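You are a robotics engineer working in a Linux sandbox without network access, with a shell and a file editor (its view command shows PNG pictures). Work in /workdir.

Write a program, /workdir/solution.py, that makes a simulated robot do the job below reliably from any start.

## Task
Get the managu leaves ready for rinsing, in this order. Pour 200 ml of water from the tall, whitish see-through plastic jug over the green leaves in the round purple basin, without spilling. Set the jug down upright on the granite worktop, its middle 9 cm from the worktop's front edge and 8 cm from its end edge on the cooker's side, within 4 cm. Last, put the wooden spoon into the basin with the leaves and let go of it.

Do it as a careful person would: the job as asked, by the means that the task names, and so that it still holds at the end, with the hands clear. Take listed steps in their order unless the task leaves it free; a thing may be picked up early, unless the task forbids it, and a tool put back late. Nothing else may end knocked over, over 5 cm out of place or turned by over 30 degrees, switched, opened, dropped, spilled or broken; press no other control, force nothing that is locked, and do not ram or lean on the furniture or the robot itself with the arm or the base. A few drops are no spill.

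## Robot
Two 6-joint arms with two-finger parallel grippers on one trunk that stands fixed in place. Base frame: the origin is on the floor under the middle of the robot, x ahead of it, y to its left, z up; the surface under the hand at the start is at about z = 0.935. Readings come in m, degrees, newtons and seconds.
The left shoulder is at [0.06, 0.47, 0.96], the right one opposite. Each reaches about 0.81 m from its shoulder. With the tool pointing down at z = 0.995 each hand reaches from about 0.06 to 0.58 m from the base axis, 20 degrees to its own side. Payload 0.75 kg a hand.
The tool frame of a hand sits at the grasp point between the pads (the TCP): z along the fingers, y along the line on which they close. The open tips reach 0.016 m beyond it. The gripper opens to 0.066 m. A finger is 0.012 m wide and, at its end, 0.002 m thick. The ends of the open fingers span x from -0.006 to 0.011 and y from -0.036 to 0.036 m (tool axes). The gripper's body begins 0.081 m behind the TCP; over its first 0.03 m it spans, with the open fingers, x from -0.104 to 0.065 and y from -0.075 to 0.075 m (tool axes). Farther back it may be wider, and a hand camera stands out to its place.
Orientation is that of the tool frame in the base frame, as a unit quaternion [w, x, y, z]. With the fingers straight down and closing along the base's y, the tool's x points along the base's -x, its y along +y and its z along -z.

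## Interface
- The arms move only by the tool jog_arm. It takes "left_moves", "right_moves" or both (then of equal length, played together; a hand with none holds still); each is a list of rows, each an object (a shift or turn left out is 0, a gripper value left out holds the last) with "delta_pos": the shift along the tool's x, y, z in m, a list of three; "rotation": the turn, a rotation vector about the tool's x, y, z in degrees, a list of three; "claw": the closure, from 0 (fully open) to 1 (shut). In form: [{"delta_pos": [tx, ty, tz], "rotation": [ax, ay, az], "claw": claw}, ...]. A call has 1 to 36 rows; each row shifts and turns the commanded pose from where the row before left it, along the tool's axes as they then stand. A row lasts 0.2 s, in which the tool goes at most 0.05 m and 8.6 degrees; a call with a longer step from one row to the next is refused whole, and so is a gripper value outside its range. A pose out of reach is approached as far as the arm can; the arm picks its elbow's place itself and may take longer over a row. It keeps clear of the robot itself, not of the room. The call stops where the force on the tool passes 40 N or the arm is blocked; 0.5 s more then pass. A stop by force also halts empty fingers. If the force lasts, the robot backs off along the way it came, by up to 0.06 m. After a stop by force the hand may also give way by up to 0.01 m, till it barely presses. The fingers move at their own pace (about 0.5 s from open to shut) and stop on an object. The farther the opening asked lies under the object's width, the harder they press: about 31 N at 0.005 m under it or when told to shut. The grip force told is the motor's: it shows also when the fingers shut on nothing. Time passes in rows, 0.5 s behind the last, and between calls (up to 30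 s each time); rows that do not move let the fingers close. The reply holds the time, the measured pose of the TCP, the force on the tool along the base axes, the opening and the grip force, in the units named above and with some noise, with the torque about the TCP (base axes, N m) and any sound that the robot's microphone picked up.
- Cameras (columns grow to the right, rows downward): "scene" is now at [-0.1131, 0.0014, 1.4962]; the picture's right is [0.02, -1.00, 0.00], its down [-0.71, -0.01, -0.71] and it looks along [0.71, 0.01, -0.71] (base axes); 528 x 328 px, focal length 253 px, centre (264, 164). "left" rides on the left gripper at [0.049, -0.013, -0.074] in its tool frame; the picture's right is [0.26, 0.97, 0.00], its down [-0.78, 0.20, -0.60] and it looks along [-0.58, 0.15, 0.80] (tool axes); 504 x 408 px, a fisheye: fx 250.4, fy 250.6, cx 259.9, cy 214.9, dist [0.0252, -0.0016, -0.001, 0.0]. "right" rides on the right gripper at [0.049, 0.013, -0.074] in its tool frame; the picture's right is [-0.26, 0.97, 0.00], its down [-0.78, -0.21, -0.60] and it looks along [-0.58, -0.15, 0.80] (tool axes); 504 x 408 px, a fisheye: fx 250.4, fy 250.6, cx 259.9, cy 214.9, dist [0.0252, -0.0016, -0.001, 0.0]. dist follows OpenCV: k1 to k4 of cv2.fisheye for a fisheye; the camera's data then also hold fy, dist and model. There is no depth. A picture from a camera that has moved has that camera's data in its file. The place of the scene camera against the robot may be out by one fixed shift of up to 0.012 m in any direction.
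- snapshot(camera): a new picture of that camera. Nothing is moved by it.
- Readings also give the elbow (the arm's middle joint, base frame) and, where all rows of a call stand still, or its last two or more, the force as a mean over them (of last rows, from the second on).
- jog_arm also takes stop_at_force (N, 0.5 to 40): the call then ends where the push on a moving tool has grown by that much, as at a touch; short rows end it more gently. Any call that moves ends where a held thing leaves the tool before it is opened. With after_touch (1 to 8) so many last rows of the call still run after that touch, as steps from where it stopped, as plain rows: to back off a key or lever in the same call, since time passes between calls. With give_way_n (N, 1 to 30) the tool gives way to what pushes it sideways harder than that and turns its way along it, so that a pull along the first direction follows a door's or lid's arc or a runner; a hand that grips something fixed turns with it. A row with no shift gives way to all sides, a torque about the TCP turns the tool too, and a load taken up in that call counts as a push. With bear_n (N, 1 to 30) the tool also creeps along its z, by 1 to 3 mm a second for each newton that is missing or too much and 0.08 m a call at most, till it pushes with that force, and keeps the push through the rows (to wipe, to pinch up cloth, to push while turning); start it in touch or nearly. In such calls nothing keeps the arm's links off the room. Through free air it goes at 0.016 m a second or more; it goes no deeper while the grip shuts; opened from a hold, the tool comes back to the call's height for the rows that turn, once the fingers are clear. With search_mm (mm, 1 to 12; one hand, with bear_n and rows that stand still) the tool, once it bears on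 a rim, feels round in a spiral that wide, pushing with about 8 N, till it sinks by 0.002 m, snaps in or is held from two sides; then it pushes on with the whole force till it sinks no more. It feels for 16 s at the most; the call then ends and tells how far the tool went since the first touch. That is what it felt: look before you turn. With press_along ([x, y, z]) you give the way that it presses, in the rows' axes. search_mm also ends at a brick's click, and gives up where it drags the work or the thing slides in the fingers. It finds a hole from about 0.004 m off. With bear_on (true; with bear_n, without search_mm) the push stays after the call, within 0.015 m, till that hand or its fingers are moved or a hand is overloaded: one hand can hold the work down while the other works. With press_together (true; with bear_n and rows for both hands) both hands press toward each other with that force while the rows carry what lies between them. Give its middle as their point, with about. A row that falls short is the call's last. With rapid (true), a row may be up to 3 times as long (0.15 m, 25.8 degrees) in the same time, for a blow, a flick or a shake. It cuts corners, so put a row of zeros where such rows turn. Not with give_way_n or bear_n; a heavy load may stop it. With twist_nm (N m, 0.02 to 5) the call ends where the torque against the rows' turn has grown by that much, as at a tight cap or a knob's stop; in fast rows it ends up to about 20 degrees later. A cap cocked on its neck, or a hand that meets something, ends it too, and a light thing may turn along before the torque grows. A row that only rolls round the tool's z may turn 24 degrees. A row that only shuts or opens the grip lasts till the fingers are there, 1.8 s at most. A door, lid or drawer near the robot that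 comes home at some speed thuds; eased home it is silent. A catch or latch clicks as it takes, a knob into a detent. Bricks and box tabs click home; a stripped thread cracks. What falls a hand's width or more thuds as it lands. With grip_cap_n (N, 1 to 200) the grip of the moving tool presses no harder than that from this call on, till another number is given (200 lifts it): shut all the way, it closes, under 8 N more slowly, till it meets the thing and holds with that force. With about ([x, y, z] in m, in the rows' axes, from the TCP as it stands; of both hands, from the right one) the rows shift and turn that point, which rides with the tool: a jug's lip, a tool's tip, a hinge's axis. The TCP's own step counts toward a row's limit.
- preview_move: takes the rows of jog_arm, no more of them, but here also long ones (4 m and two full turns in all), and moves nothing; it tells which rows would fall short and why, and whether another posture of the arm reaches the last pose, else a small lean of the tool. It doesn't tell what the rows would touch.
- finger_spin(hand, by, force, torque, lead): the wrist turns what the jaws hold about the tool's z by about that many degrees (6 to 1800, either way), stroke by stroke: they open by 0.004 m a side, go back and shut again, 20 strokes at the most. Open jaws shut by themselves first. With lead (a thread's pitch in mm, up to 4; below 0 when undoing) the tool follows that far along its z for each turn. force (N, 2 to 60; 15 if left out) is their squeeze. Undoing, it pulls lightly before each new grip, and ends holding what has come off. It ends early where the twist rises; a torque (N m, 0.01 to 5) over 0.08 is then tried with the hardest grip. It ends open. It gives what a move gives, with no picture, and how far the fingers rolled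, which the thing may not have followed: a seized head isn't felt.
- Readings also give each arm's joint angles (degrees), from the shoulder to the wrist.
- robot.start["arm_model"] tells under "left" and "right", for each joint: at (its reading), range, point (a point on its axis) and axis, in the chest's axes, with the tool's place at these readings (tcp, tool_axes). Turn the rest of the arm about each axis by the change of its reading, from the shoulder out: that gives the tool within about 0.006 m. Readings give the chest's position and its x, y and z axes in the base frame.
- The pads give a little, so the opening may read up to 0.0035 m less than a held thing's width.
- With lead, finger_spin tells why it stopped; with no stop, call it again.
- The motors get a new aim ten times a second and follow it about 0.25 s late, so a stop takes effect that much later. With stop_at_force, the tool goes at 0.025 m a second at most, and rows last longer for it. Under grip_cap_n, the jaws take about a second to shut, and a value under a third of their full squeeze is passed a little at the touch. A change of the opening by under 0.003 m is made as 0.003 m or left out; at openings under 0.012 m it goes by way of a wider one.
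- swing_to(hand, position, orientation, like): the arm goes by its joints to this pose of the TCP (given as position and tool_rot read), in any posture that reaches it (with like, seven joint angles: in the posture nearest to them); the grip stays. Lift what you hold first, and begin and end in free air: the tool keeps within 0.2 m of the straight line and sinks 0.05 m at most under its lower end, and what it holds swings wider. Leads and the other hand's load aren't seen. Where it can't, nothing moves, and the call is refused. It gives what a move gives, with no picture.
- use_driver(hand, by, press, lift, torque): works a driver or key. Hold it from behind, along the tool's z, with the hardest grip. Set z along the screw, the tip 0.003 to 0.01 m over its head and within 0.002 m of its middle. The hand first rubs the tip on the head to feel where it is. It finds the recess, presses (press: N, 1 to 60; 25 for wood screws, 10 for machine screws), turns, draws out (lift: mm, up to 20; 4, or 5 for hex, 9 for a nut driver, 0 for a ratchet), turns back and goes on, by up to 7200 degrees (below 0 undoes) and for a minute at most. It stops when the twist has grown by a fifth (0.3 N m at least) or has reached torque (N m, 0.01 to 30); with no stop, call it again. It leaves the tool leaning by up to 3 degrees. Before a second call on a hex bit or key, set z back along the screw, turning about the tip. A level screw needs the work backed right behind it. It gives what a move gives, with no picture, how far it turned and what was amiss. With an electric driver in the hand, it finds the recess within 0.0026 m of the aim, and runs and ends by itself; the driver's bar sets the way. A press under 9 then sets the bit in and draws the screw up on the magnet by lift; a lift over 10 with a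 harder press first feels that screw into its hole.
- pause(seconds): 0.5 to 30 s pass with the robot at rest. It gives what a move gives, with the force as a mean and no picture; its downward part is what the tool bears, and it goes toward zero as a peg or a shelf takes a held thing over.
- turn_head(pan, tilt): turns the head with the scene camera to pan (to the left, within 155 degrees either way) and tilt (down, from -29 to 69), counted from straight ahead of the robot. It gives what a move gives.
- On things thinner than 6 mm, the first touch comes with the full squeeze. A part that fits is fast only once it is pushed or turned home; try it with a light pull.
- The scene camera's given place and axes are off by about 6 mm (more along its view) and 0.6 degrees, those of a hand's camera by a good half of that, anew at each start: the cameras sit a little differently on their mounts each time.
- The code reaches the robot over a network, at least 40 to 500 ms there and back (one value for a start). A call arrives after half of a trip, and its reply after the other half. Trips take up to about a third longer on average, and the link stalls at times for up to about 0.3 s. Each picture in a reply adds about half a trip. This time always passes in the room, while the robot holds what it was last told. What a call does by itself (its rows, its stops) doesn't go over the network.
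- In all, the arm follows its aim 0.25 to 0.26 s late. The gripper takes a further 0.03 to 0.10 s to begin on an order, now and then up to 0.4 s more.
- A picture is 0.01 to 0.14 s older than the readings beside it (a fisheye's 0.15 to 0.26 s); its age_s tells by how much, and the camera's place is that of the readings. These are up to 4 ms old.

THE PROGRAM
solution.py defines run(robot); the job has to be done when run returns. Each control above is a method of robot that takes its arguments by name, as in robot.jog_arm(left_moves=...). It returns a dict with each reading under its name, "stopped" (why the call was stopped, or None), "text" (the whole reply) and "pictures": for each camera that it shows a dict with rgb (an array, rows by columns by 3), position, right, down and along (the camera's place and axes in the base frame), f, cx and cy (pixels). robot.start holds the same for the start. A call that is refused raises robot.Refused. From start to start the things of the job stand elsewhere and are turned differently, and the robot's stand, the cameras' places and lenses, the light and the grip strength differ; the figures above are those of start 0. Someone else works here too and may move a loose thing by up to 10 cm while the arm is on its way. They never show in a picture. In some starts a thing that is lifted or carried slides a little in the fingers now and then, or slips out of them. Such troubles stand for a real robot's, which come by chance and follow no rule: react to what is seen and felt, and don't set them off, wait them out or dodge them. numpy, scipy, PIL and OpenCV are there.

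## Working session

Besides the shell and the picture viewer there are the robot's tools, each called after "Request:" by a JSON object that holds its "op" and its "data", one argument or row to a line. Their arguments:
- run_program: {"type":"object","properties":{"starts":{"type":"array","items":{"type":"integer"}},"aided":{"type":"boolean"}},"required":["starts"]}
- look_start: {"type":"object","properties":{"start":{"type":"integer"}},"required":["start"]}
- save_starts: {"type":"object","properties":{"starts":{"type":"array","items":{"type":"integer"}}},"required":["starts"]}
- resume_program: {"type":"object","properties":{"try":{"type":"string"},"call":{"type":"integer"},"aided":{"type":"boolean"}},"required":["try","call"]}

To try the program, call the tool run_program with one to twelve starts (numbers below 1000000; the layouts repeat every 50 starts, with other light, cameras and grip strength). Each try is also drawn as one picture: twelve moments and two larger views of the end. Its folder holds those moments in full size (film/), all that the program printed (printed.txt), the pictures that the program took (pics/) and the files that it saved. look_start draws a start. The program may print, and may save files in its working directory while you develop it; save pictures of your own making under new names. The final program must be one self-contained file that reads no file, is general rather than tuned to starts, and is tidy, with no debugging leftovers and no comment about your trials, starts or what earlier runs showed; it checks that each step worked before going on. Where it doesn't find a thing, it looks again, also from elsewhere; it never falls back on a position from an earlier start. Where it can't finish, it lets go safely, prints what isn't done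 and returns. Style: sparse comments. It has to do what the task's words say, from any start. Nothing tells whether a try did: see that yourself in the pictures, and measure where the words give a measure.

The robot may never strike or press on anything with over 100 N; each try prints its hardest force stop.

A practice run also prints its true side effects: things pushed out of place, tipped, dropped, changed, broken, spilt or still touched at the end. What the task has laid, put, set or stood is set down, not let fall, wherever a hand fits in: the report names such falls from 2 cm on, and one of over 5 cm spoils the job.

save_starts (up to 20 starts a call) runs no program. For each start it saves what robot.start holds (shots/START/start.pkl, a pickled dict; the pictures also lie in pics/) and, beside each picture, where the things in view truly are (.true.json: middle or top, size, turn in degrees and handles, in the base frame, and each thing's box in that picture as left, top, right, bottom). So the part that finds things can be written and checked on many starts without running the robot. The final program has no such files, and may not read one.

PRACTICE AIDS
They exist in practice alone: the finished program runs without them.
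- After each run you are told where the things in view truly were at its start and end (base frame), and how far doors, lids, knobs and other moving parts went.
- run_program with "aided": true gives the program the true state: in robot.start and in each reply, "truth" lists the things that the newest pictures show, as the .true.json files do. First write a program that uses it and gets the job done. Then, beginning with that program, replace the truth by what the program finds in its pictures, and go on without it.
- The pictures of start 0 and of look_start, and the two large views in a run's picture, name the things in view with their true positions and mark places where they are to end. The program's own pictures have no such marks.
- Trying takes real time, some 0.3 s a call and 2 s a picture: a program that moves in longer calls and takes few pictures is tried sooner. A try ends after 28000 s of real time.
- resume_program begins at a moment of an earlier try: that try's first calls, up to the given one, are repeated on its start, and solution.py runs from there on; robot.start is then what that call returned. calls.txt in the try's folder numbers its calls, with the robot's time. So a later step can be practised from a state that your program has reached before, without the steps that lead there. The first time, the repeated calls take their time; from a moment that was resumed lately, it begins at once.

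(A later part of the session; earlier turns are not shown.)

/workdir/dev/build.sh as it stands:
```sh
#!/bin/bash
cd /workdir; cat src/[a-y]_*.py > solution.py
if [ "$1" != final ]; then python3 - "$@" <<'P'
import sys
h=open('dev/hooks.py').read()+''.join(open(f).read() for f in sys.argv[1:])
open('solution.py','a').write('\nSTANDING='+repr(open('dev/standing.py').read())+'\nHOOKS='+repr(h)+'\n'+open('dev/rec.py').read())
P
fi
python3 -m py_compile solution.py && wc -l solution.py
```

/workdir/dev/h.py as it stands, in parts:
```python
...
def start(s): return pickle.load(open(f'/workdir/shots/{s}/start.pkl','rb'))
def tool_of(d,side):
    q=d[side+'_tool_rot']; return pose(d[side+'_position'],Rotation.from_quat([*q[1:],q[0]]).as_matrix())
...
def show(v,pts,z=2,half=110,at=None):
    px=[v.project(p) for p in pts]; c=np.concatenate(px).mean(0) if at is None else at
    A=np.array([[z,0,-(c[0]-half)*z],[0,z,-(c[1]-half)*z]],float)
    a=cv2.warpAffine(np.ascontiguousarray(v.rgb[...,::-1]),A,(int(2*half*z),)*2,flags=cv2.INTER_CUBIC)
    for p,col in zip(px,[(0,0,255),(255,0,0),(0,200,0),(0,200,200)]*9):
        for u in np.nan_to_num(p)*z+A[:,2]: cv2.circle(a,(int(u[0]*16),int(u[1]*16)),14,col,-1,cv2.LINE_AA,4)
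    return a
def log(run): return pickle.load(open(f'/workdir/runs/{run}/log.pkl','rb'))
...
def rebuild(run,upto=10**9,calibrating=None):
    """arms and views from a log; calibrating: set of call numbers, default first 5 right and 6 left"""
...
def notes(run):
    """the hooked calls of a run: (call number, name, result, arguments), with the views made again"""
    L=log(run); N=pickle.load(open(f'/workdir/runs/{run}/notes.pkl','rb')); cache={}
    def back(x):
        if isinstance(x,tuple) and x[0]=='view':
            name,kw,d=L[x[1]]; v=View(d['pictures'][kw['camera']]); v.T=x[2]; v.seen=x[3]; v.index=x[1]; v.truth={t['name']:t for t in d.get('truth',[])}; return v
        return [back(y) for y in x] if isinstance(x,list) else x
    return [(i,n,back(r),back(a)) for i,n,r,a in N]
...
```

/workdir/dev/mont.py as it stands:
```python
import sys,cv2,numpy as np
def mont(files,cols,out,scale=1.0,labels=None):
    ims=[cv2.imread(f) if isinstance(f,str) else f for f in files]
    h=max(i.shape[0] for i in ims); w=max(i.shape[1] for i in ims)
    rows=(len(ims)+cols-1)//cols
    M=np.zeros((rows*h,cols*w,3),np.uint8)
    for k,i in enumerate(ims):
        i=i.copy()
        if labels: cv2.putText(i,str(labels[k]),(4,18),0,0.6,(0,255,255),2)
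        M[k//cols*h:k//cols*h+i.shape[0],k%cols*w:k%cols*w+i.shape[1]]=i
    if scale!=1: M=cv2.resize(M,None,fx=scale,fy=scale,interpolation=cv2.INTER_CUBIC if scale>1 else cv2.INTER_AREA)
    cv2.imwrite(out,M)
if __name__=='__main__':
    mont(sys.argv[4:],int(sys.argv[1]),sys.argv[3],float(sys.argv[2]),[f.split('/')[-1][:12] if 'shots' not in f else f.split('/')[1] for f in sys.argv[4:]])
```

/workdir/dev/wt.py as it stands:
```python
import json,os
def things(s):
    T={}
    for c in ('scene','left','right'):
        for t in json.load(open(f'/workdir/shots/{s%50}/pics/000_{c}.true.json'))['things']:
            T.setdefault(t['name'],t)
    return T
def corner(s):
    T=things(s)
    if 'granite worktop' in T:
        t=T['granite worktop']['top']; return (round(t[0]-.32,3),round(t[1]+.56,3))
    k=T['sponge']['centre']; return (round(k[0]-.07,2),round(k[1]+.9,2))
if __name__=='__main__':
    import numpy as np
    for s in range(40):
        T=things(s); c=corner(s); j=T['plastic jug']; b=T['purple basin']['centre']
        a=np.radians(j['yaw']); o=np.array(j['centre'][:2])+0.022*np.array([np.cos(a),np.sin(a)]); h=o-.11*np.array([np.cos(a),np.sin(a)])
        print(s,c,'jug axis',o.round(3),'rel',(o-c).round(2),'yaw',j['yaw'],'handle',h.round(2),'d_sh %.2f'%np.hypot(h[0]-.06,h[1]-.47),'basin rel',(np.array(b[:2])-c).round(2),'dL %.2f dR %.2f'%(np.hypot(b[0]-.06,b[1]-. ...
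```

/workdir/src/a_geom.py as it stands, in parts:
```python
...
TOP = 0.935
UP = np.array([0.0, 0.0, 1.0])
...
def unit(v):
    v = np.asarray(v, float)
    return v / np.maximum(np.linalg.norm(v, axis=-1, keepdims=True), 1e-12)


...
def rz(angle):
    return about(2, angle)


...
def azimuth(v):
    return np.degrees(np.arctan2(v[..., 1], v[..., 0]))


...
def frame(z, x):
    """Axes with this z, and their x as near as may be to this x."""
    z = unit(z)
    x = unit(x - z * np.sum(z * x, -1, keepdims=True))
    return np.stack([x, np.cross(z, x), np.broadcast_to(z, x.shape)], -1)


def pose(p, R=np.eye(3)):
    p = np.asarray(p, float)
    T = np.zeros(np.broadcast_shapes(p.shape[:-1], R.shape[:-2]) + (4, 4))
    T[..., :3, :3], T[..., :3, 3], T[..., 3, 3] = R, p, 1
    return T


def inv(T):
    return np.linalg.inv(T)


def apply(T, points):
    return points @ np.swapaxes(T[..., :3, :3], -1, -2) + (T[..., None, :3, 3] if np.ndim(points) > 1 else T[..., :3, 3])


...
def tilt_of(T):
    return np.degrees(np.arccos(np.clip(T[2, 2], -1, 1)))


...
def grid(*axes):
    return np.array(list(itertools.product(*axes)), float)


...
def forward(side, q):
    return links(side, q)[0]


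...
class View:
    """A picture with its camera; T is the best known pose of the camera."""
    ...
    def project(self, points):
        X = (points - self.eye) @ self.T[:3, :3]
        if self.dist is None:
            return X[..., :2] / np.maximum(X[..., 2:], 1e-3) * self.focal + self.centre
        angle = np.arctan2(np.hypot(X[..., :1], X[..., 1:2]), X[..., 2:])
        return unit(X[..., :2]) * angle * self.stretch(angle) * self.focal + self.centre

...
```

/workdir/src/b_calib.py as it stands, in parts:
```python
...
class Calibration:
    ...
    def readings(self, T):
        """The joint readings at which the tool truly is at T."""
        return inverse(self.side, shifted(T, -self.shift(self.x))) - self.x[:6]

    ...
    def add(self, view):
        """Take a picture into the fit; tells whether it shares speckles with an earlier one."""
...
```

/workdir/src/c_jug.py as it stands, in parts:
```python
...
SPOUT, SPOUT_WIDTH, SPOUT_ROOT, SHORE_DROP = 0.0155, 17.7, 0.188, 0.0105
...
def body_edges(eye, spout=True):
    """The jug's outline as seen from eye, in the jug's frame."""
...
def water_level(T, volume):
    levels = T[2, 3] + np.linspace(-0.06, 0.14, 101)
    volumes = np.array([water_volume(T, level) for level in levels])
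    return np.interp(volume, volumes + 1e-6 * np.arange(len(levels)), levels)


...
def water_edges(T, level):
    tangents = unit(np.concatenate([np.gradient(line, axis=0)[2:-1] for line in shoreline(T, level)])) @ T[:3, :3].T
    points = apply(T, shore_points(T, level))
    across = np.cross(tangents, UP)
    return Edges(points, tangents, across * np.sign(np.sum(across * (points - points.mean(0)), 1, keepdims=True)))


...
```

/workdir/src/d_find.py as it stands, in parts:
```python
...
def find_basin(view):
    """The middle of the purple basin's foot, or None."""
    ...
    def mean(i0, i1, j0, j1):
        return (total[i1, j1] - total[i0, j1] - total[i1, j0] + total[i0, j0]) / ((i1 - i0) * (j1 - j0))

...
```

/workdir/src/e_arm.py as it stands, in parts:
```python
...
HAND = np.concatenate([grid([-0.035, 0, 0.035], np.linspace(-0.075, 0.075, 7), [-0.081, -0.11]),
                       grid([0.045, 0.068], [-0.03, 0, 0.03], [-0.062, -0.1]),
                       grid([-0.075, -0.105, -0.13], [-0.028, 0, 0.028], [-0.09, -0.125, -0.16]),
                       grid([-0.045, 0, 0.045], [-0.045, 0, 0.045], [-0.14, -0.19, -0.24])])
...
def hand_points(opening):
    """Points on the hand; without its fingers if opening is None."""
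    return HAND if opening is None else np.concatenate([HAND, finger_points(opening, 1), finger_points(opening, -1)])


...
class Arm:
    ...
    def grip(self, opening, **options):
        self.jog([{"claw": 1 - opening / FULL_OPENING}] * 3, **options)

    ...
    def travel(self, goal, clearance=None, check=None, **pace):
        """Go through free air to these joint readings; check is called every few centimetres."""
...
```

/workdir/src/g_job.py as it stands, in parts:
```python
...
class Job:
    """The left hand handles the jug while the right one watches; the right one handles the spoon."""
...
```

```bash
cd /workdir; cat > dev/tl.py <<'E'
exec(open('/workdir/dev/h.py').read())
run,a,b=sys.argv[1],int(sys.argv[2]),int(sys.argv[3]); side=sys.argv[4]; name={'left':'plastic jug','right':'wooden spoon'}[side]
L=log(run)
for i in range(a,min(b+1,len(L))):
    n,kw,d=L[i]; t=[t for t in d.get('truth',[]) or [] if t['name']==name]
    tt='' if not t else 'true %s y%d t%d'%(np.round(t[0]['centre'],3),t[0]['yaw'],t[0].get('tilt',0))
    if n=='snapshot': print(i,'%.0f'%d.get('clock',0),'snap',kw['camera'],tt); continue
    if side+'_position' not in d: print(i,n,kw); continue
    rows=kw.get(side+'_moves'); T=tool_of(d,side)
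    print(i,'%.0f'%d['clock'],n,len(rows) if rows else '-',rows[0].get('claw','') if rows else '',np.round(T[:3,3],3),'z',np.round(T[:3,2],2),'op %.4f'%d[side+'_opening'],'F',d[side+'_grasp_force'],np.round(d[side+'_ft_force']),d.get('stopped') or '',d.get('heard',''),tt)
E
python3 dev/tl.py 016_start2 166 246 right | cut -c1-220
```

```text
166 364 jog_arm 4  [ 0.337 -0.215  1.176] z [ 0.48 -0.07 -0.87] op 0.0661 F 0.2 [11. 12.  8.]   true [ 0.45  -0.25   0.943] y180 t0
167 0 snap right true [ 0.45  -0.25   0.943] y180 t0
168 374 jog_arm 3 0.5151515151515151 [ 0.336 -0.217  1.176] z [ 0.49 -0.08 -0.87] op 0.0319 F 0.0 [ 3.  3. -3.]   true [ 0.45  -0.25   0.943] y180 t0
169 380 jog_arm 22  [ 0.415 -0.207  1.152] z [ 0.35 -0.06 -0.93] op 0.0319 F 0.2 [-14. -12. -14.]   true [ 0.45  -0.25   0.943] y180 t0
170 385 jog_arm 21  [ 0.564 -0.253  1.024] z [ 0.2  -0.01 -0.98] op 0.0319 F 0.1 [6. 3. 8.]   true [ 0.45  -0.25   0.943] y180 t0
171 387 jog_arm 5  [ 0.563 -0.251  0.999] z [ 0.17 -0.03 -0.98] op 0.0319 F 0.2 [-1. -2.  3.]   true [ 0.45  -0.25   0.943] y180 t0
172 389 jog_arm 1  [ 0.563 -0.251  0.998] z [ 0.17 -0.03 -0.98] op 0.0319 F 0.0 [-26. -13. -10.]   true [ 0.45  -0.25   0.943] y180 t0
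173 390 jog_arm 1  [ 0.565 -0.25   1.001] z [ 0.18 -0.03 -0.98] op 0.0319 F 0.0 [-10.  -6.  -2.]   true [ 0.45  -0.25   0.943] y180 t0
174 0 snap right true [ 0.45  -0.25   0.943] y180 t0
175 393 jog_arm 6  [ 0.571 -0.247  0.979] z [ 0.19 -0.03 -0.98] op 0.0319 F 0.1 [6. 3. 7.]   true [ 0.45  -0.25   0.943] y180 t0
176 394 jog_arm 1  [ 0.568 -0.25   0.966] z [ 0.18 -0.04 -0.98] op 0.0319 F 0.1 [12.  5.  6.]   true [ 0.45  -0.25   0.943] y180 t0
177 396 jog_arm 1  [ 0.568 -0.25   0.966] z [ 0.18 -0.04 -0.98] op 0.0319 F 0.0 [12.  6.  5.]   true [ 0.45  -0.25   0.943] y180 t0
178 0 snap right true [ 0.45  -0.25   0.943] y180 t0
179 399 jog_arm 8  [ 0.574 -0.251  0.96 ] z [ 0.19 -0.03 -0.98] op 0.0319 F 0.1 [1. 1. 6.]   true [ 0.45  -0.25   0.943] y180 t0
180 401 jog_arm 3 1.0 [ 0.574 -0.25   0.96 ] z [ 0.19 -0.02 -0.98] op 0.0099 F 20.1 [2. 2. 8.]   true [ 0.45  -0.249  0.943] y180 t6
181 403 jog_arm 6  [ 0.572 -0.251  0.972] z [ 0.18 -0.03 -0.98] op 0.0000 F 16.1 [15.  8.  6.] stopped in row 4 (right hand): the held thing left the tool; the commanded pose is now the measured one  true [ 0.45  -0.25  
182 405 jog_arm 3 0.6060606060606061 [ 0.572 -0.252  0.972] z [ 0.18 -0.03 -0.98] op 0.0258 F 0.0 [10.  5.  5.]   true [ 0.45  -0.25   0.943] y180 t0
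183 408 jog_arm 8  [ 0.564 -0.252  1.005] z [ 0.16 -0.04 -0.99] op 0.0258 F 0.0 [ -6.  -4. -10.]   true [ 0.45  -0.25   0.943] y180 t0
184 415 jog_arm 30  [ 0.296 -0.475  1.17 ] z [ 0.05  0.02 -1.  ] op 0.0258 F 0.0 [3. 1. 6.]   true [ 0.45  -0.25   0.943] y180 t0
185 416 jog_arm 1  [ 0.299 -0.471  1.159] z [-0.  0. -1.] op 0.0258 F 0.0 [ 2. -1.  7.]   true [ 0.45  -0.25   0.943] y180 t0
186 0 snap scene true [ 0.45  -0.25   0.943] y180 t0
187 0 snap scene true [ 0.45  -0.25   0.943] y180 t0
188 424 jog_arm 3 0.0 [ 0.299 -0.471  1.157] z [-0.01 -0.   -1.  ] op 0.0661 F 0.0 [ 0. -1.  4.]   true [ 0.45  -0.25   0.943] y180 t0
189 428 jog_arm 15  [ 0.338 -0.265  1.22 ] z [ 0.25  0.75 -0.62] op 0.0661 F 0.0 [11.  2. 10.]   true [ 0.45  -0.25   0.943] y180 t0
190 0 snap right true [ 0.45  -0.25   0.943] y180 t0
191 0 snap scene true [ 0.45  -0.25   0.943] y180 t0
192 434 jog_arm 12  [ 0.38  -0.274  1.105] z [ 0.46  0.16 -0.87] op 0.0661 F 0.1 [ 0. -2.  4.]   true [ 0.45  -0.25   0.943] y180 t0
193 0 snap right true [ 0.45  -0.25   0.943] y180 t0
194 440 jog_arm 20  [ 0.485 -0.325  1.154] z [ 0.2   0.41 -0.89] op 0.0661 F 0.1 [-13.  -2. -10.]   true [ 0.45  -0.25   0.943] y180 t0
195 0 snap right true [ 0.45  -0.25   0.943] y180 t0
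196 445 jog_arm 12  [ 0.446 -0.334  1.143] z [ 0.07  0.37 -0.93] op 0.0661 F 0.0 [19.  3. 10.]   true [ 0.45  -0.25   0.943] y180 t0
197 0 snap right true [ 0.45  -0.25   0.943] y180 t0
198 454 jog_arm 3 0.5151515151515151 [ 0.444 -0.333  1.144] z [ 0.07  0.37 -0.93] op 0.0319 F 0.1 [ 5.  1. -3.]   true [ 0.45  -0.25   0.943] y180 t0
199 459 jog_arm 18  [ 0.558 -0.253  1.022] z [ 0.19 -0.04 -0.98] op 0.0319 F 0.1 [-21. -11.  -7.]   true [ 0.45  -0.25   0.943] y180 t0
200 461 jog_arm 5  [ 0.567 -0.247  1.006] z [ 0.2  -0.03 -0.98] op 0.0319 F 0.1 [6. 4. 9.]   true [ 0.45  -0.25   0.943] y180 t0
201 462 jog_arm 1  [ 0.566 -0.25   1.   ] z [ 0.18 -0.03 -0.98] op 0.0319 F 0.1 [8. 4. 7.]   true [ 0.45  -0.25   0.943] y180 t0
202 464 jog_arm 1  [ 0.564 -0.251  0.995] z [ 0.17 -0.04 -0.98] op 0.0319 F 0.0 [14.  6.  7.]   true [ 0.45  -0.25   0.943] y180 t0
203 0 snap right true [ 0.45  -0.25   0.943] y180 t0
204 467 jog_arm 6  [ 0.582 -0.248  0.973] z [ 0.18 -0.03 -0.98] op 0.0319 F 0.1 [10.  5.  6.]   true [ 0.45  -0.25   0.943] y180 t0
205 468 jog_arm 1  [ 0.582 -0.249  0.972] z [ 0.18 -0.03 -0.98] op 0.0319 F 0.0 [-9. -3. -2.]   true [ 0.45  -0.25   0.943] y180 t0
206 0 snap right true [ 0.45  -0.25   0.943] y180 t0
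207 472 jog_arm 10  [ 0.6   -0.25   0.953] z [ 0.18 -0.04 -0.98] op 0.0319 F 0.1 [-30. -14.  -6.]   true [ 0.45  -0.25   0.943] y180 t0
208 474 jog_arm 3 1.0 [ 0.601 -0.25   0.952] z [ 0.18 -0.04 -0.98] op 0.0118 F 20.5 [-11.  -4.   1.]   true [ 0.45  -0.25   0.943] y180 t2
209 477 jog_arm 7  [ 0.599 -0.251  0.981] z [ 0.18 -0.04 -0.98] op 0.0110 F 19.9 [-32. -15. -10.]   true [ 0.449 -0.249  0.955] y179 t8
210 0 snap scene true [ 0.449 -0.249  0.955] y179 t8
211 483 jog_arm 20  [ 0.417 -0.112  1.135] z [ 0.03  0.35 -0.94] op 0.0110 F 19.8 [23. 19. 16.]   true [ 0.41  -0.227  1.032] y-93 t42
212 487 jog_arm 20  [ 0.268 -0.073  1.182] z [-0.29  0.41 -0.86] op 0.0000 F 15.5 [-1.  0.  0.] stopped in row 15 (right hand): the held thing left the tool; the commanded pose is now the measured one  true [ 0.346 -0.24
213 489 jog_arm 3 0.6060606060606061 [ 0.268 -0.074  1.183] z [-0.29  0.41 -0.86] op 0.0258 F 0.0 [-5. -4. -7.]   true [ 0.347 -0.248  0.943] y-38 t13
214 491 jog_arm 8  [ 0.281 -0.095  1.229] z [-0.29  0.42 -0.86] op 0.0258 F 0.0 [-18. -16. -23.]   true [ 0.347 -0.248  0.943] y-38 t13
215 498 jog_arm 26  [ 0.306 -0.471  1.155] z [-0.03  0.01 -1.  ] op 0.0258 F 0.0 [12. -0. 11.]   true [ 0.347 -0.248  0.943] y-38 t13
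216 499 jog_arm 1  [ 0.301 -0.472  1.158] z [-0.01 -0.   -1.  ] op 0.0258 F 0.0 [12. -1. 12.]   true [ 0.347 -0.248  0.943] y-38 t13
217 0 snap scene true [ 0.347 -0.248  0.943] y-38 t13
218 0 snap scene true [ 0.347 -0.248  0.943] y-38 t13
219 506 jog_arm 3 0.0 [ 0.3   -0.472  1.157] z [-0.01 -0.01 -1.  ] op 0.0661 F 0.2 [10. -1. 10.]   true [ 0.347 -0.248  0.943] y-38 t13
220 510 jog_arm 15  [ 0.334 -0.267  1.226] z [ 0.27  0.74 -0.61] op 0.0661 F 0.0 [12.  1. 10.]   true [ 0.347 -0.248  0.943] y-38 t13
221 0 snap right true [ 0.347 -0.248  0.943] y-38 t13
222 0 snap scene true [ 0.347 -0.248  0.943] y-38 t13
223 518 jog_arm 21  [ 0.294 -0.194  1.094] z [ 0.06 -0.41 -0.91] op 0.0661 F 0.1 [ -9. -17. -10.]   true [ 0.347 -0.248  0.943] y-38 t13
224 0 snap right true [ 0.347 -0.248  0.943] y-38 t13
225 526 jog_arm 26  [ 0.296 -0.162  1.15 ] z [ 0.56 -0.44 -0.7 ] op 0.0661 F 0.0 [ 2.  6. -3.]   true [ 0.347 -0.248  0.943] y-38 t13
226 0 snap right true [ 0.347 -0.248  0.943] y-38 t13
227 530 jog_arm 5  [ 0.314 -0.19   1.166] z [ 0.56 -0.33 -0.76] op 0.0661 F 0.2 [ 6. 18. 11.]   true [ 0.347 -0.248  0.943] y-38 t13
228 0 snap right true [ 0.347 -0.248  0.943] y-38 t13
229 542 jog_arm 3 0.5151515151515151 [ 0.314 -0.192  1.166] z [ 0.56 -0.33 -0.76] op 0.0319 F 0.1 [3. 8. 2.]   true [ 0.347 -0.248  0.943] y-38 t13
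230 550 jog_arm 33  [ 0.208 -0.136  1.003] z [ 0.64 -0.45 -0.63] op 0.0319 F 0.1 [-1.  3.  5.]   true [ 0.347 -0.248  0.943] y-38 t13
231 552 jog_arm 5  [ 0.214 -0.138  0.986] z [ 0.64 -0.46 -0.62] op 0.0319 F 0.0 [-2.  4.  6.]   true [ 0.347 -0.248  0.943] y-38 t13
232 0 snap right true [ 0.347 -0.248  0.943] y-38 t13
233 555 jog_arm 5  [ 0.22  -0.146  0.966] z [ 0.64 -0.46 -0.62] op 0.0319 F 0.1 [-1.  5.  6.]   true [ 0.347 -0.248  0.943] y-38 t13
234 0 snap right true [ 0.347 -0.248  0.943] y-38 t13
235 558 jog_arm 8  [ 0.233 -0.152  0.951] z [ 0.65 -0.45 -0.62] op 0.0319 F 0.0 [-0.  5.  5.]   true [ 0.347 -0.248  0.943] y-38 t13
236 560 jog_arm 3 1.0 [ 0.233 -0.153  0.95 ] z [ 0.65 -0.45 -0.62] op 0.0118 F 19.9 [-1.  3.  5.]   true [ 0.348 -0.248  0.943] y-37 t11
237 563 jog_arm 8  [ 0.232 -0.155  0.969] z [ 0.64 -0.48 -0.6 ] op 0.0118 F 19.8 [  1.  -2. -10.]   true [ 0.348 -0.249  0.95 ] y-37 t12
238 0 snap scene true [ 0.348 -0.249  0.951] y-37 t12
239 569 jog_arm 18  [ 0.231 -0.056  1.148] z [ 0.51  0.02 -0.86] op 0.0144 F 19.5 [-2.  4.  9.]   true [ 0.315 -0.122  1.038] y-40 t53
240 571 jog_arm 7  [ 0.234 -0.054  1.127] z [ 0.5   0.01 -0.86] op 0.0000 F 15.8 [ 1. -4. -3.] stopped in row 4 (right hand): the held thing left the tool; the commanded pose is now the measured one thud true [ 0.149 -0.
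241 573 jog_arm 3 0.6060606060606061 [ 0.234 -0.054  1.127] z [ 0.5   0.01 -0.86] op 0.0258 F 0.1 [-0. -3. -2.]   true [ 0.126 -0.231  0.008] y-157 t13
242 576 jog_arm 8  [ 0.21  -0.058  1.174] z [ 0.5   0.01 -0.86] op 0.0258 F 0.1 [ -2. -22. -17.]   true [ 0.126 -0.231  0.008] y-157 t13
243 580 jog_arm 16  [ 0.302 -0.472  1.155] z [-0.02  0.01 -1.  ] op 0.0258 F 0.0 [11. -0. 10.]   true [ 0.126 -0.231  0.008] y-157 t13
244 581 jog_arm 1  [ 0.3   -0.472  1.156] z [-0.02  0.01 -1.  ] op 0.0258 F 0.0 [ 7. -1. -0.]   true [ 0.126 -0.231  0.008] y-157 t13
245 0 snap scene true [ 0.126 -0.231  0.008] y-157 t13
246 0 snap scene true [ 0.126 -0.231  0.008] y-157 t13
```

View /workdir/runs/016_start2/film.png

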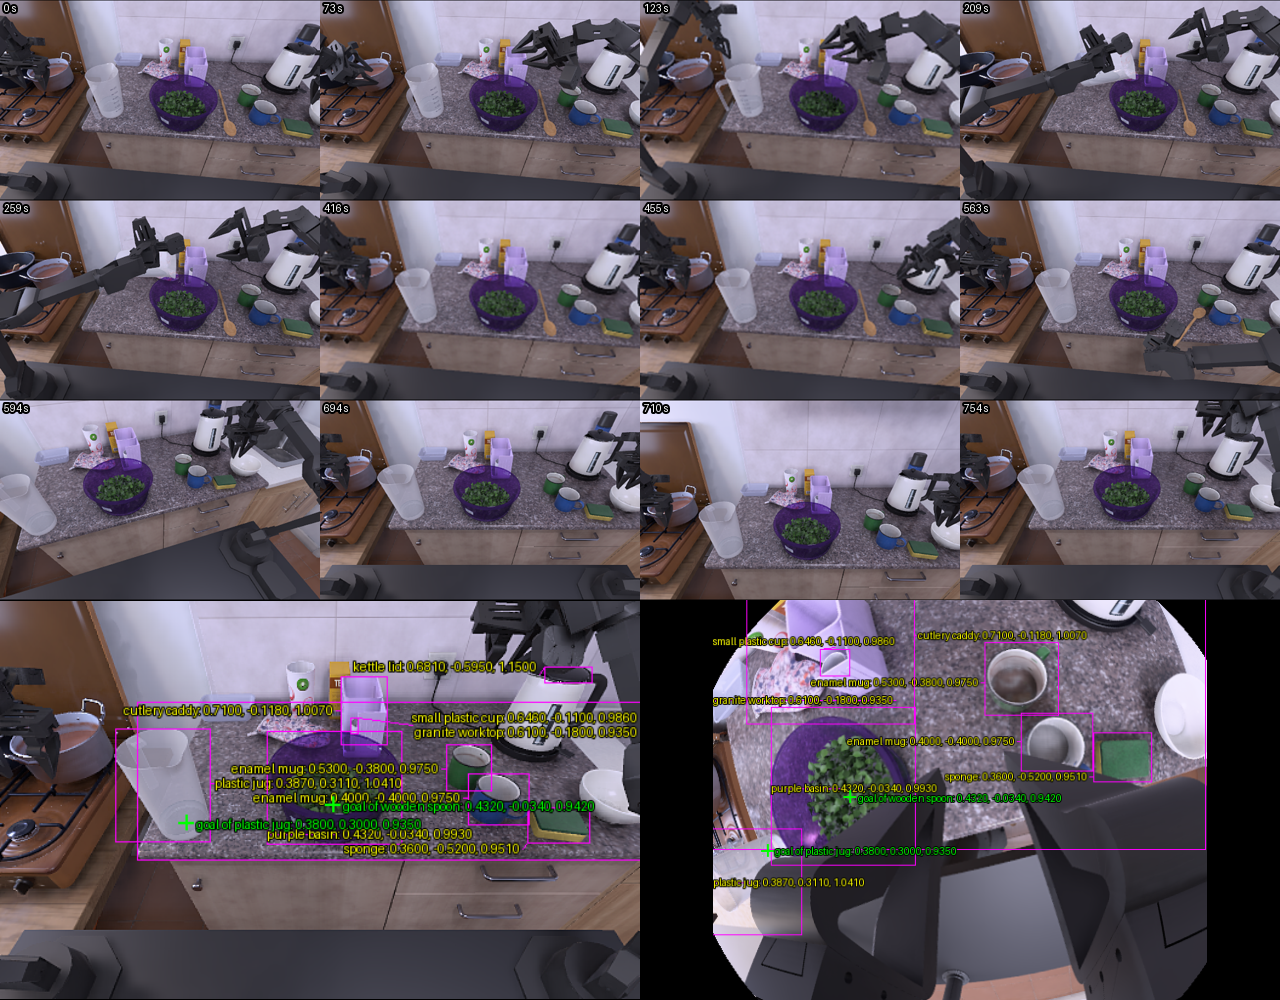

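```bash
cd /workdir; cat > dev/t.py <<'E'
exec(open('/workdir/dev/h.py').read())
N=notes('016_start1'); ims=[]; done=set()
for i,n,r,a in N:
    if n=='read_water' and i not in done and (i<76 or len(ims)<6):
        done.add(i); v=a[0]; T=r[0]; lev=water_level(T,r[1])-SHORE_DROP*T[2,2]
        ims.append(show(v,[apply(T,body_edges(apply(inv(T),v.eye)).points),water_edges(T,lev).points],z=1.5,half=140)); print(i,r[1:],tilt_of(T))
mont(ims,3,'dev/a.png',1)
for i,n,r,a in notes('016_start2'):
    if n=='find_spoon' and len(a)>1: print(i,None if r is None else (r[:2,3],azimuth(r[:3,0]).round()),a[0].dist is None)
E
python3 dev/t.py
```

```text
71 [np.float64(377.70862691795855), np.float64(0.6111111111111112)] 64.27437933893032
73 [np.float64(384.5449972611365), np.float64(0.6388888888888888)] 64.45947083304047
75 [np.float64(374.87843442891983), np.float64(0.6111111111111112)] 64.0084587489414
87 [np.float64(411.2106390543212), np.float64(0.8194444444444444)] 61.0544456686337
90 [np.float64(385.01462859224335), np.float64(0.7916666666666666)] 63.99227223691314
93 [np.float64(384.3937375931515), np.float64(0.8472222222222222)] 66.8774279682692
156 (array([ 0.45 , -0.246]), np.float64(180.0)) True
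157 (array([ 0.45 , -0.246]), np.float64(180.0)) True
167 (array([ 0.45 , -0.256]), np.float64(-179.0)) False
174 (array([ 0.45 , -0.254]), np.float64(-180.0)) False
178 (array([ 0.45 , -0.254]), np.float64(-180.0)) False
186 (array([ 0.452, -0.246]), np.float64(180.0)) True
187 (array([ 0.452, -0.246]), np.float64(180.0)) True
197 (array([ 0.45 , -0.254]), np.float64(180.0)) False
203 (array([ 0.464, -0.254]), np.float64(180.0)) False
206 (array([ 0.478, -0.254]), np.float64(180.0)) False
217 (array([ 0.35 , -0.246]), np.float64(-38.0)) True
218 (array([ 0.352, -0.248]), np.float64(-38.0)) True
228 (array([ 0.35 , -0.254]), np.float64(-38.0)) False
232 (array([ 0.34 , -0.244]), np.float64(-37.0)) False
234 (array([ 0.338, -0.242]), np.float64(-37.0)) False
245 None True
246 None True
248 None True
250 None True
252 None True
254 None True
256 None False
258 (array([ 0.25 , -0.066]), np.float64(84.0)) False
268 (array([ 0.174, -0.044]), np.float64(86.0)) False
272 (array([ 0.178, -0.058]), np.float64(82.0)) False
275 (array([ 0.184, -0.044]), np.float64(77.0)) False
283 None True
284 None True
286 None True
288 None True
290 None True
292 None True
294 None False
296 None False
298 None False
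300 None False
```

View /workdir/dev/a.png

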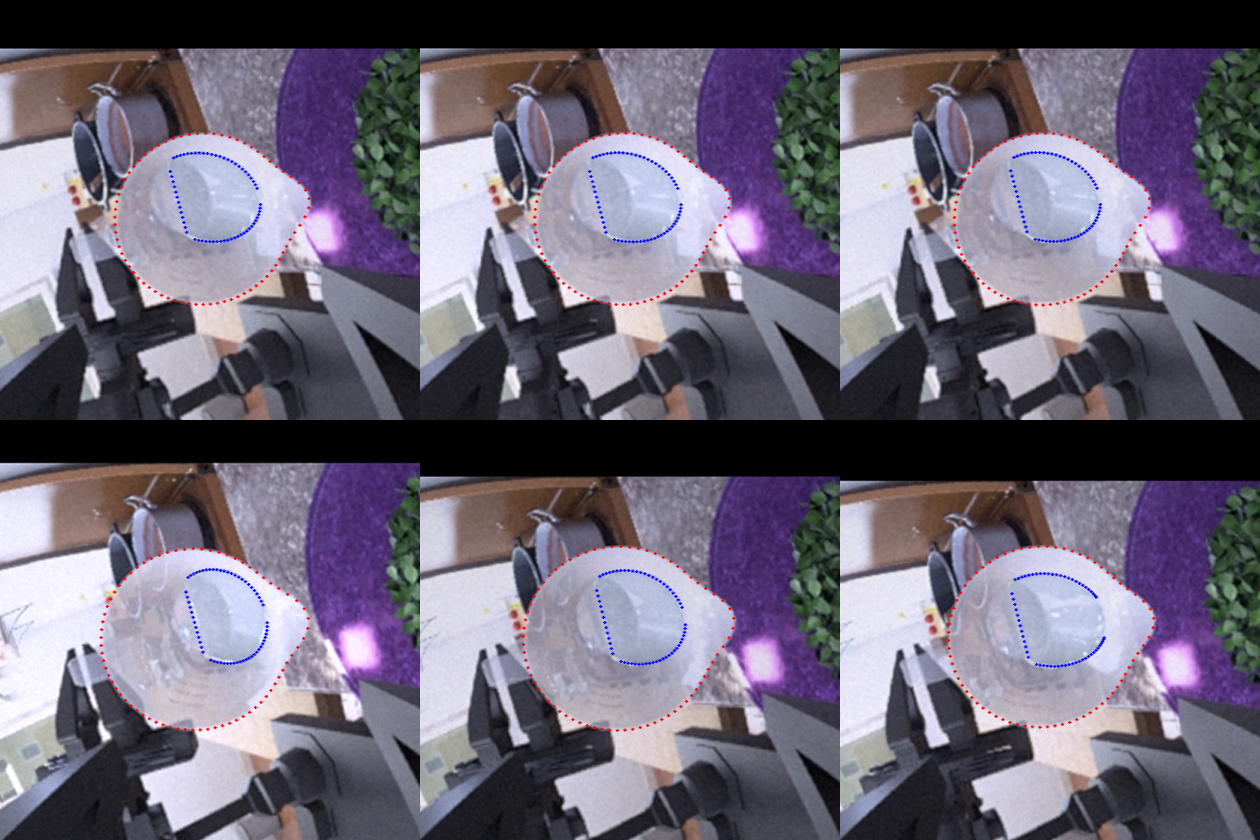

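```bash
cd /workdir; cat > dev/x_hand.py <<'E'
def _r(robot):
    job=Job(robot); L,R=job.left,job.right; room=job.room
    room.basin=find_basin(View(robot.start['pictures']['scene'])); room.corner=np.array([.3,.38,TOP]); room.jug=pose([.4,.27,TOP]); room.jug_doubt=.03
    R.grip(0.028)
    for roll in (0,90,180):
        T=pose([0.22,-0.12,1.27],frame(unit(np.array([.1,1,-.25])),-UP)@rz(roll-90))
        R.travel(R.calibration.readings(T),rest=3)
        robot.snapshot(camera='scene')
_run=None
def run(robot): _r(robot)
E
dev/build.sh dev/x_hand.py
```

```text
1728 solution.py
```

Request:
{"op": "run_program", "data": {
  "starts": [2]
}}

```text
start 2: the program ran to its end; ended at 21 s after 7 calls; force stops 0; side effects: none; picture: runs/017_start2/film.png
truly, at the start (base frame, m): plastic jug middle [0.389, 0.277, 1.041], turned -11.0 degrees; purple basin middle [0.424, -0.047, 0.993], turned -82.0 degrees; wooden spoon middle [0.45, -0.25, 0.943], turned 180.0 degrees; sponge middle [0.36, -0.52, 0.951]; enamel mug middle [0.4, -0.4, 0.975], turned -140.0 degrees; cereal bowl middle [0.41, -0.66, 0.969], turned -180.0 degrees; enamel mug middle [0.53, -0.38, 0.975], turned -60.0 degrees; kettle switch middle [0.583, -0.647, 0.973], turned to 0.0 degrees (shut 0.0, open 14.0); kettle lid middle [0.681, -0.595, 1.15], turned to -0.0 degrees (shut 0.0, open 82.0); kettle middle [0.68, -0.623, 1.049], turned -90.0 degrees
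truly, at the end (base frame, m): plastic jug middle [0.389, 0.277, 1.041], turned -11.0 degrees; purple basin middle [0.424, -0.047, 0.993], turned -82.0 degrees; wooden spoon middle [0.45, -0.25, 0.943], turned 180.0 degrees
truly, parts that move: kettle switch turns from 0 (shut) to 14 (open) degrees: 0 at the start, 0 to 0 on the way, 0 at the end; kettle lid turns from 0 (shut) to 82 (open) degrees: -0 at the start, -0 to -0 on the way, -0 at the end
[7 20] end cpu 0.259
```

```bash
cd /workdir; cat > dev/t.py <<'E'
exec(open('/workdir/dev/h.py').read())
A,V,L=rebuild('017_start2'); ims=[]
for i,v in V.items():
    T=forward('right',v.tools['right']); P=apply(T,hand_points(.028))
    a=show(v,[P[:42],P[42:len(HAND)],P[len(HAND):]],z=3,half=100); b=show(v,[P[:1]],z=3,half=100,at=v.project(P).mean(0)); ims+=[a,b]
mont(ims[::2]+ims[1::2],3,'dev/a.png',.75)
E
python3 dev/t.py
```

```text
(no output)
```

View /workdir/dev/a.png

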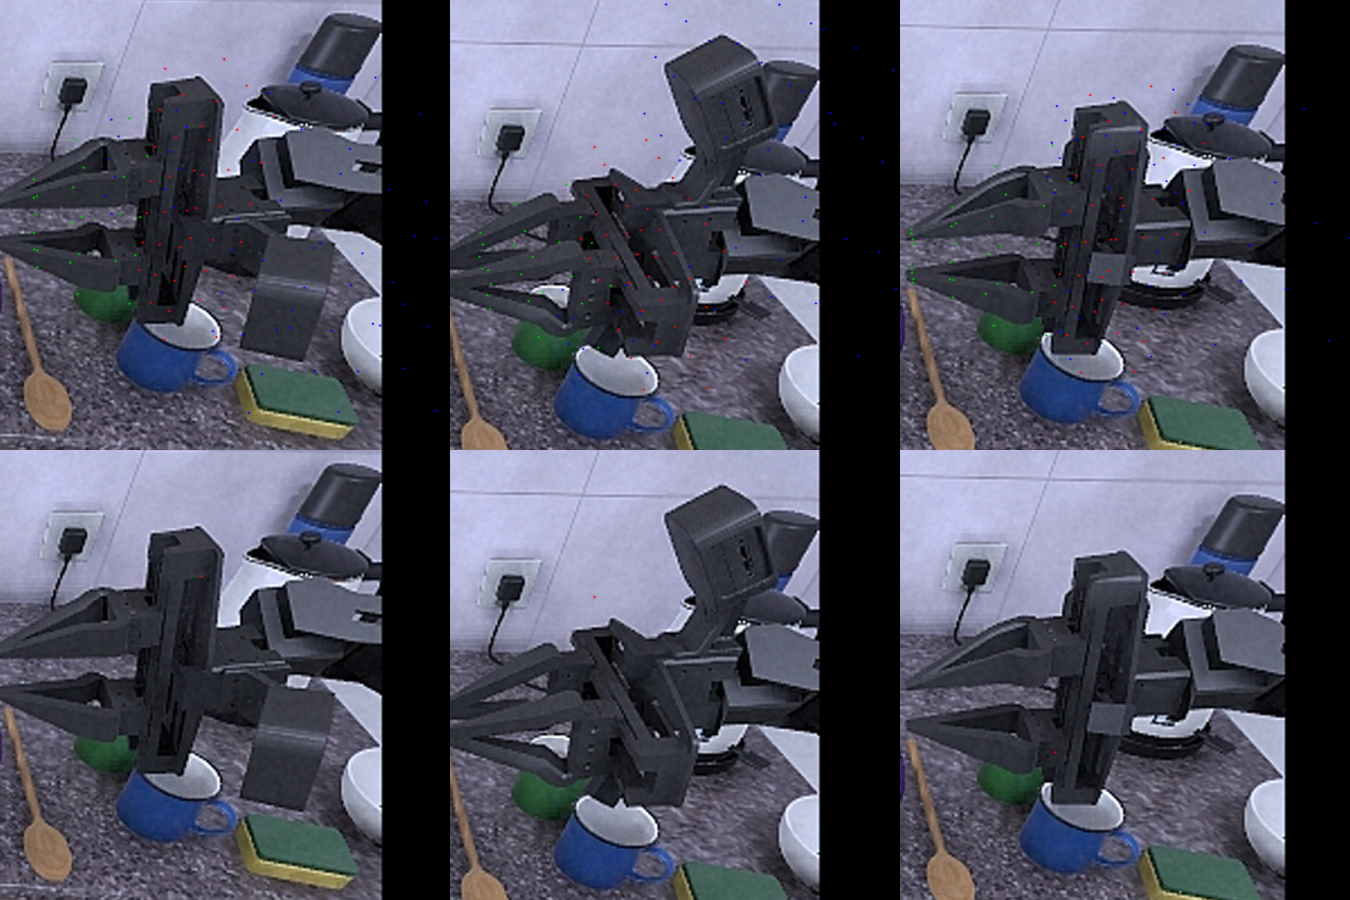

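```bash
cd /workdir; python3 dev/tl.py 015_start2 184 198 right | cut -c1-200; python3 dev/tl.py 015_start7 175 186 right | cut -c1-200;  python3 dev/tl.py 016_start1 165 178 right | cut -c1-200; python3 dev/tl.py 016_start9 144 157 right | cut -c1-200
```

```text
184 0 snap right true [ 0.45  -0.25   0.943] y180 t0
185 424 jog_arm 6  [ 0.571 -0.248  0.977] z [ 0.2  -0.03 -0.98] op 0.0319 F 0.1 [7. 3. 7.]   true [ 0.45  -0.25   0.943] y180 t0
186 425 jog_arm 1  [ 0.569 -0.249  0.972] z [ 0.19 -0.03 -0.98] op 0.0319 F 0.0 [3. 2. 5.]   true [ 0.45  -0.25   0.943] y180 t0
187 428 jog_arm 9  [ 0.571 -0.252  0.951] z [ 0.18 -0.03 -0.98] op 0.0319 F 0.0 [ 3.  2. 11.]   true [ 0.45  -0.25   0.943] y180 t0
188 429 jog_arm 3 1.0 [ 0.572 -0.253  0.951] z [ 0.18 -0.03 -0.98] op 0.0114 F 19.8 [-6. -2.  7.]   true [ 0.45  -0.252  0.943] y179 t1
189 432 jog_arm 7  [ 0.573 -0.251  0.974] z [ 0.17 -0.04 -0.98] op 0.0114 F 19.9 [-26. -13.  -9.]   true [ 0.451 -0.249  0.964] y179 t2
190 439 jog_arm 27  [ 0.448 -0.146  1.192] z [ 0.13  0.47 -0.87] op 0.0114 F 20.2 [10.  6.  2.]   true [ 0.43  -0.046  1.262] y100 t39
191 445 jog_arm 27  [ 0.249 -0.057  1.12 ] z [-0.48  0.27 -0.83] op 0.0114 F 19.8 [2. 2. 5.]   true [ 0.355 -0.054  1.07 ] y1 t27
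192 447 jog_arm 5  [ 0.248 -0.054  1.096] z [-0.5   0.26 -0.83] op 0.0114 F 20.2 [8. 9. 9.]   true [ 0.355 -0.052  1.044] y0 t28
193 448 jog_arm 1  [ 0.248 -0.054  1.096] z [-0.5   0.27 -0.82] op 0.0114 F 20.2 [5. 6. 2.]   true [ 0.354 -0.052  1.044] y0 t28
194 449 jog_arm 1  [ 0.248 -0.054  1.097] z [-0.5   0.27 -0.82] op 0.0114 F 20.2 [12. 16.  6.]   true [ 0.354 -0.052  1.044] y0 t28
195 452 jog_arm 8  [ 0.248 -0.056  1.083] z [-0.49  0.28 -0.82] op 0.0114 F 20.1 [15. 18.  9.]   true [ 0.356 -0.052  1.033] y1 t27
196 454 jog_arm 3 0.6060606060606061 [ 0.249 -0.056  1.081] z [-0.49  0.28 -0.82] op 0.0262 F 0.0 [14. 18.  8.]   true [ 0.358 -0.05   1.031] y0 t24
197 457 jog_arm 8  [ 0.27  -0.075  1.133] z [-0.48  0.3  -0.83] op 0.0262 F 0.0 [-16. -17. -13.]   true [ 0.36  -0.049  1.03 ] y0 t24
198 461 jog_arm 15  [ 0.307 -0.469  1.155] z [-0.02  0.01 -1.  ] op 0.0262 F 0.1 [13.  0. 11.]   true [ 0.361 -0.049  1.029] y0 t24
175 0 snap right true [ 0.5   -0.3    0.943] y180 t0
176 338 jog_arm 5  [ 0.617 -0.302  0.962] z [ 0.16 -0.   -0.99] op 0.0319 F 0.1 [36. 11.  5.]   true [ 0.5   -0.3    0.943] y180 t0
177 339 jog_arm 2  [ 0.617 -0.302  0.973] z [ 0.17  0.   -0.98] op 0.0319 F 0.1 [28.  9.  5.]   true [ 0.5   -0.3    0.943] y180 t0
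178 342 jog_arm 9  [ 0.62  -0.301  0.957] z [ 0.19  0.   -0.98] op 0.0319 F 0.2 [24.  8.  6.]   true [ 0.5   -0.3    0.943] y180 t0
179 343 jog_arm 3 1.0 [ 0.62  -0.301  0.957] z [ 0.19  0.   -0.98] op 0.0109 F 32.9 [28.  9.  7.]   true [ 0.5   -0.3    0.943] y180 t0
180 345 jog_arm 7  [ 0.618 -0.301  0.995] z [ 0.19  0.01 -0.98] op 0.0111 F 32.8 [-32. -10. -10.]   true [ 0.498 -0.3    0.977] y180 t2
181 352 jog_arm 30  [ 0.474 -0.278  1.125] z [ 0.36 -0.46 -0.81] op 0.0111 F 33.0 [3. 1. 5.]   true [ 0.467 -0.171  1.069] y96 t29
182 354 jog_arm 5  [ 0.475 -0.279  1.104] z [ 0.35 -0.47 -0.81] op 0.0111 F 33.1 [4. 3. 7.]   true [ 0.467 -0.172  1.046] y97 t29
183 356 jog_arm 9  [ 0.476 -0.278  1.081] z [ 0.35 -0.48 -0.8 ] op 0.0109 F 32.8 [9. 8. 9.]   true [ 0.462 -0.166  1.045] y99 t25
184 358 jog_arm 3 0.6060606060606061 [ 0.476 -0.278  1.08 ] z [ 0.35 -0.48 -0.8 ] op 0.0260 F 0.1 [0. 0. 1.]   true [ 0.466 -0.149  1.026] y97 t26
185 360 jog_arm 7  [ 0.454 -0.258  1.122] z [ 0.35 -0.48 -0.81] op 0.0260 F 0.0 [-15. -15. -11.]   true [ 0.465 -0.148  1.025] y97 t27
186 364 jog_arm 17  [ 0.308 -0.469  1.154] z [-0.01  0.   -1.  ] op 0.0260 F 0.1 [13.  1.  9.]   true [ 0.465 -0.147  1.025] y97 t27
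165 296 jog_arm 9  [ 0.42  -0.3    0.956] z [ 0.08  0.27 -0.96] op 0.0322 F 0.7 [ 0. -4. 23.]   true [ 0.45  -0.3    0.943] y180 t0
166 297 jog_arm 3 1.0 [ 0.421 -0.301  0.954] z [ 0.08  0.26 -0.96] op 0.0099 F 33.3 [-4. -5. 12.]   true [ 0.45  -0.3    0.943] y-180 t0
167 299 jog_arm 7  [ 0.416 -0.299  0.965] z [ 0.04  0.26 -0.97] op 0.0099 F 33.0 [-3. -1. -7.]   true [ 0.445 -0.298  0.953] y180 t2
168 0 snap scene true [ 0.445 -0.298  0.953] y180 t2
169 306 jog_arm 29  [ 0.435 -0.054  1.076] z [-0.05  0.46 -0.88] op 0.0099 F 33.3 [6. 3. 6.]   true [ 0.444 -0.032  1.073] y-108 t23
170 308 jog_arm 6  [ 0.435 -0.05   1.047] z [-0.07  0.45 -0.89] op 0.0099 F 33.1 [9. 6. 7.]   true [ 0.444 -0.029  1.044] y-108 t22
171 309 jog_arm 1  [ 0.433 -0.05   1.044] z [-0.08  0.45 -0.89] op 0.0099 F 33.0 [13. 12.  6.]   true [ 0.442 -0.028  1.041] y-108 t21
172 310 jog_arm 1  [ 0.434 -0.051  1.044] z [-0.09  0.45 -0.89] op 0.0099 F 32.9 [10.  9.  1.]   true [ 0.443 -0.029  1.041] y-108 t21
173 0 snap scene true [ 0.443 -0.029  1.041] y-109 t21
174 312 jog_arm 9  [ 0.435 -0.052  1.03 ] z [-0.07  0.46 -0.88] op 0.0099 F 33.0 [19. 16.  6.]   true [ 0.443 -0.03   1.028] y-108 t23
175 314 jog_arm 3 0.6060606060606061 [ 0.435 -0.052  1.03 ] z [-0.07  0.46 -0.89] op 0.0259 F 0.1 [16. 14.  6.]   true [ 0.443 -0.031  1.028] y-109 t23
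176 316 jog_arm 7  [ 0.441 -0.073  1.071] z [-0.07  0.46 -0.89] op 0.0259 F 0.0 [-3. -0. -7.]   true [ 0.443 -0.031  1.027] y-109 t23
177 320 jog_arm 16  [ 0.298 -0.475  1.161] z [ 0.    0.03 -1.  ] op 0.0259 F 0.0 [11.  0.  8.]   true [ 0.442 -0.032  1.027] y-109 t23
178 0 snap scene true [ 0.442 -0.032  1.027] y-109 t23
144 282 jog_arm 9  [ 0.421 -0.299  0.951] z [ 0.02  0.03 -1.  ] op 0.0321 F 0.5 [ 5.  2. 19.]   true [ 0.45  -0.3    0.943] y180 t0
145 283 jog_arm 3 1.0 [ 0.421 -0.3    0.951] z [ 0.02  0.03 -1.  ] op 0.0097 F 28.2 [ 3.  1. 18.]   true [ 0.45  -0.302  0.943] y180 t1
146 285 jog_arm 7  [ 0.417 -0.3    0.963] z [-0.01  0.02 -1.  ] op 0.0097 F 27.6 [-8. -4. -8.]   true [ 0.446 -0.302  0.954] y180 t2
147 0 snap scene true [ 0.446 -0.302  0.954] y180 t2
148 291 jog_arm 25  [ 0.441 -0.031  1.077] z [ 0.27  0.32 -0.91] op 0.0097 F 27.8 [4. 4. 9.]   true [ 0.462 -0.012  1.079] y-132 t24
149 293 jog_arm 6  [ 0.439 -0.028  1.04 ] z [ 0.23  0.3  -0.93] op 0.0097 F 28.3 [7. 8. 5.]   true [ 0.46  -0.009  1.041] y-131 t21
150 294 jog_arm 2  [ 0.44  -0.029  1.04 ] z [ 0.24  0.29 -0.93] op 0.0097 F 28.0 [15. 17.  7.]   true [ 0.461 -0.01   1.04 ] y-131 t21
151 296 jog_arm 2  [ 0.44  -0.029  1.042] z [ 0.24  0.3  -0.92] op 0.0097 F 28.2 [21. 25. 10.]   true [ 0.461 -0.01   1.043] y-131 t22
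152 0 snap scene true [ 0.461 -0.01   1.043] y-131 t22
153 298 jog_arm 9  [ 0.439 -0.03   1.027] z [ 0.25  0.31 -0.92] op 0.0097 F 27.9 [20. 22.  7.]   true [ 0.461 -0.011  1.028] y-132 t23
154 300 jog_arm 3 0.6060606060606061 [ 0.439 -0.029  1.027] z [ 0.25  0.32 -0.91] op 0.0257 F 0.1 [19. 23.  7.]   true [ 0.46  -0.012  1.028] y-132 t23
155 302 jog_arm 8  [ 0.426 -0.045  1.068] z [ 0.24  0.31 -0.92] op 0.0257 F 0.1 [ -1.  -1. -10.]   true [ 0.459 -0.014  1.027] y-132 t23
156 307 jog_arm 20  [ 0.302 -0.477  1.16 ] z [ 0.02  0.05 -1.  ] op 0.0257 F 0.0 [11.  0.  9.]   true [ 0.458 -0.015  1.026] y-131 t23
157 0 snap scene true [ 0.458 -0.015  1.026] y-131 t23
```

```bash
cd /workdir; cat > dev/t.py <<'E'
exec(open('/workdir/dev/h.py').read())
ims=[]
for i,n,r,a in notes('016_start2'):
    if n=='find_spoon' and len(a)>1 and i in (174,178,203,206,232,258):
        v=a[0]; im=v.rgb[...,::-1].copy(); im[v.seen==0]//=2
        for u in v.project(apply(r,grid(np.linspace(-.15,.15,31),[0],[0]))): cv2.circle(im,(int(u[0]),int(u[1])),1,(0,0,255),-1)
        ims.append(im)
mont(ims,3,'dev/a.png',.9)
E
python3 dev/t.py
```

```text
(no output)
```

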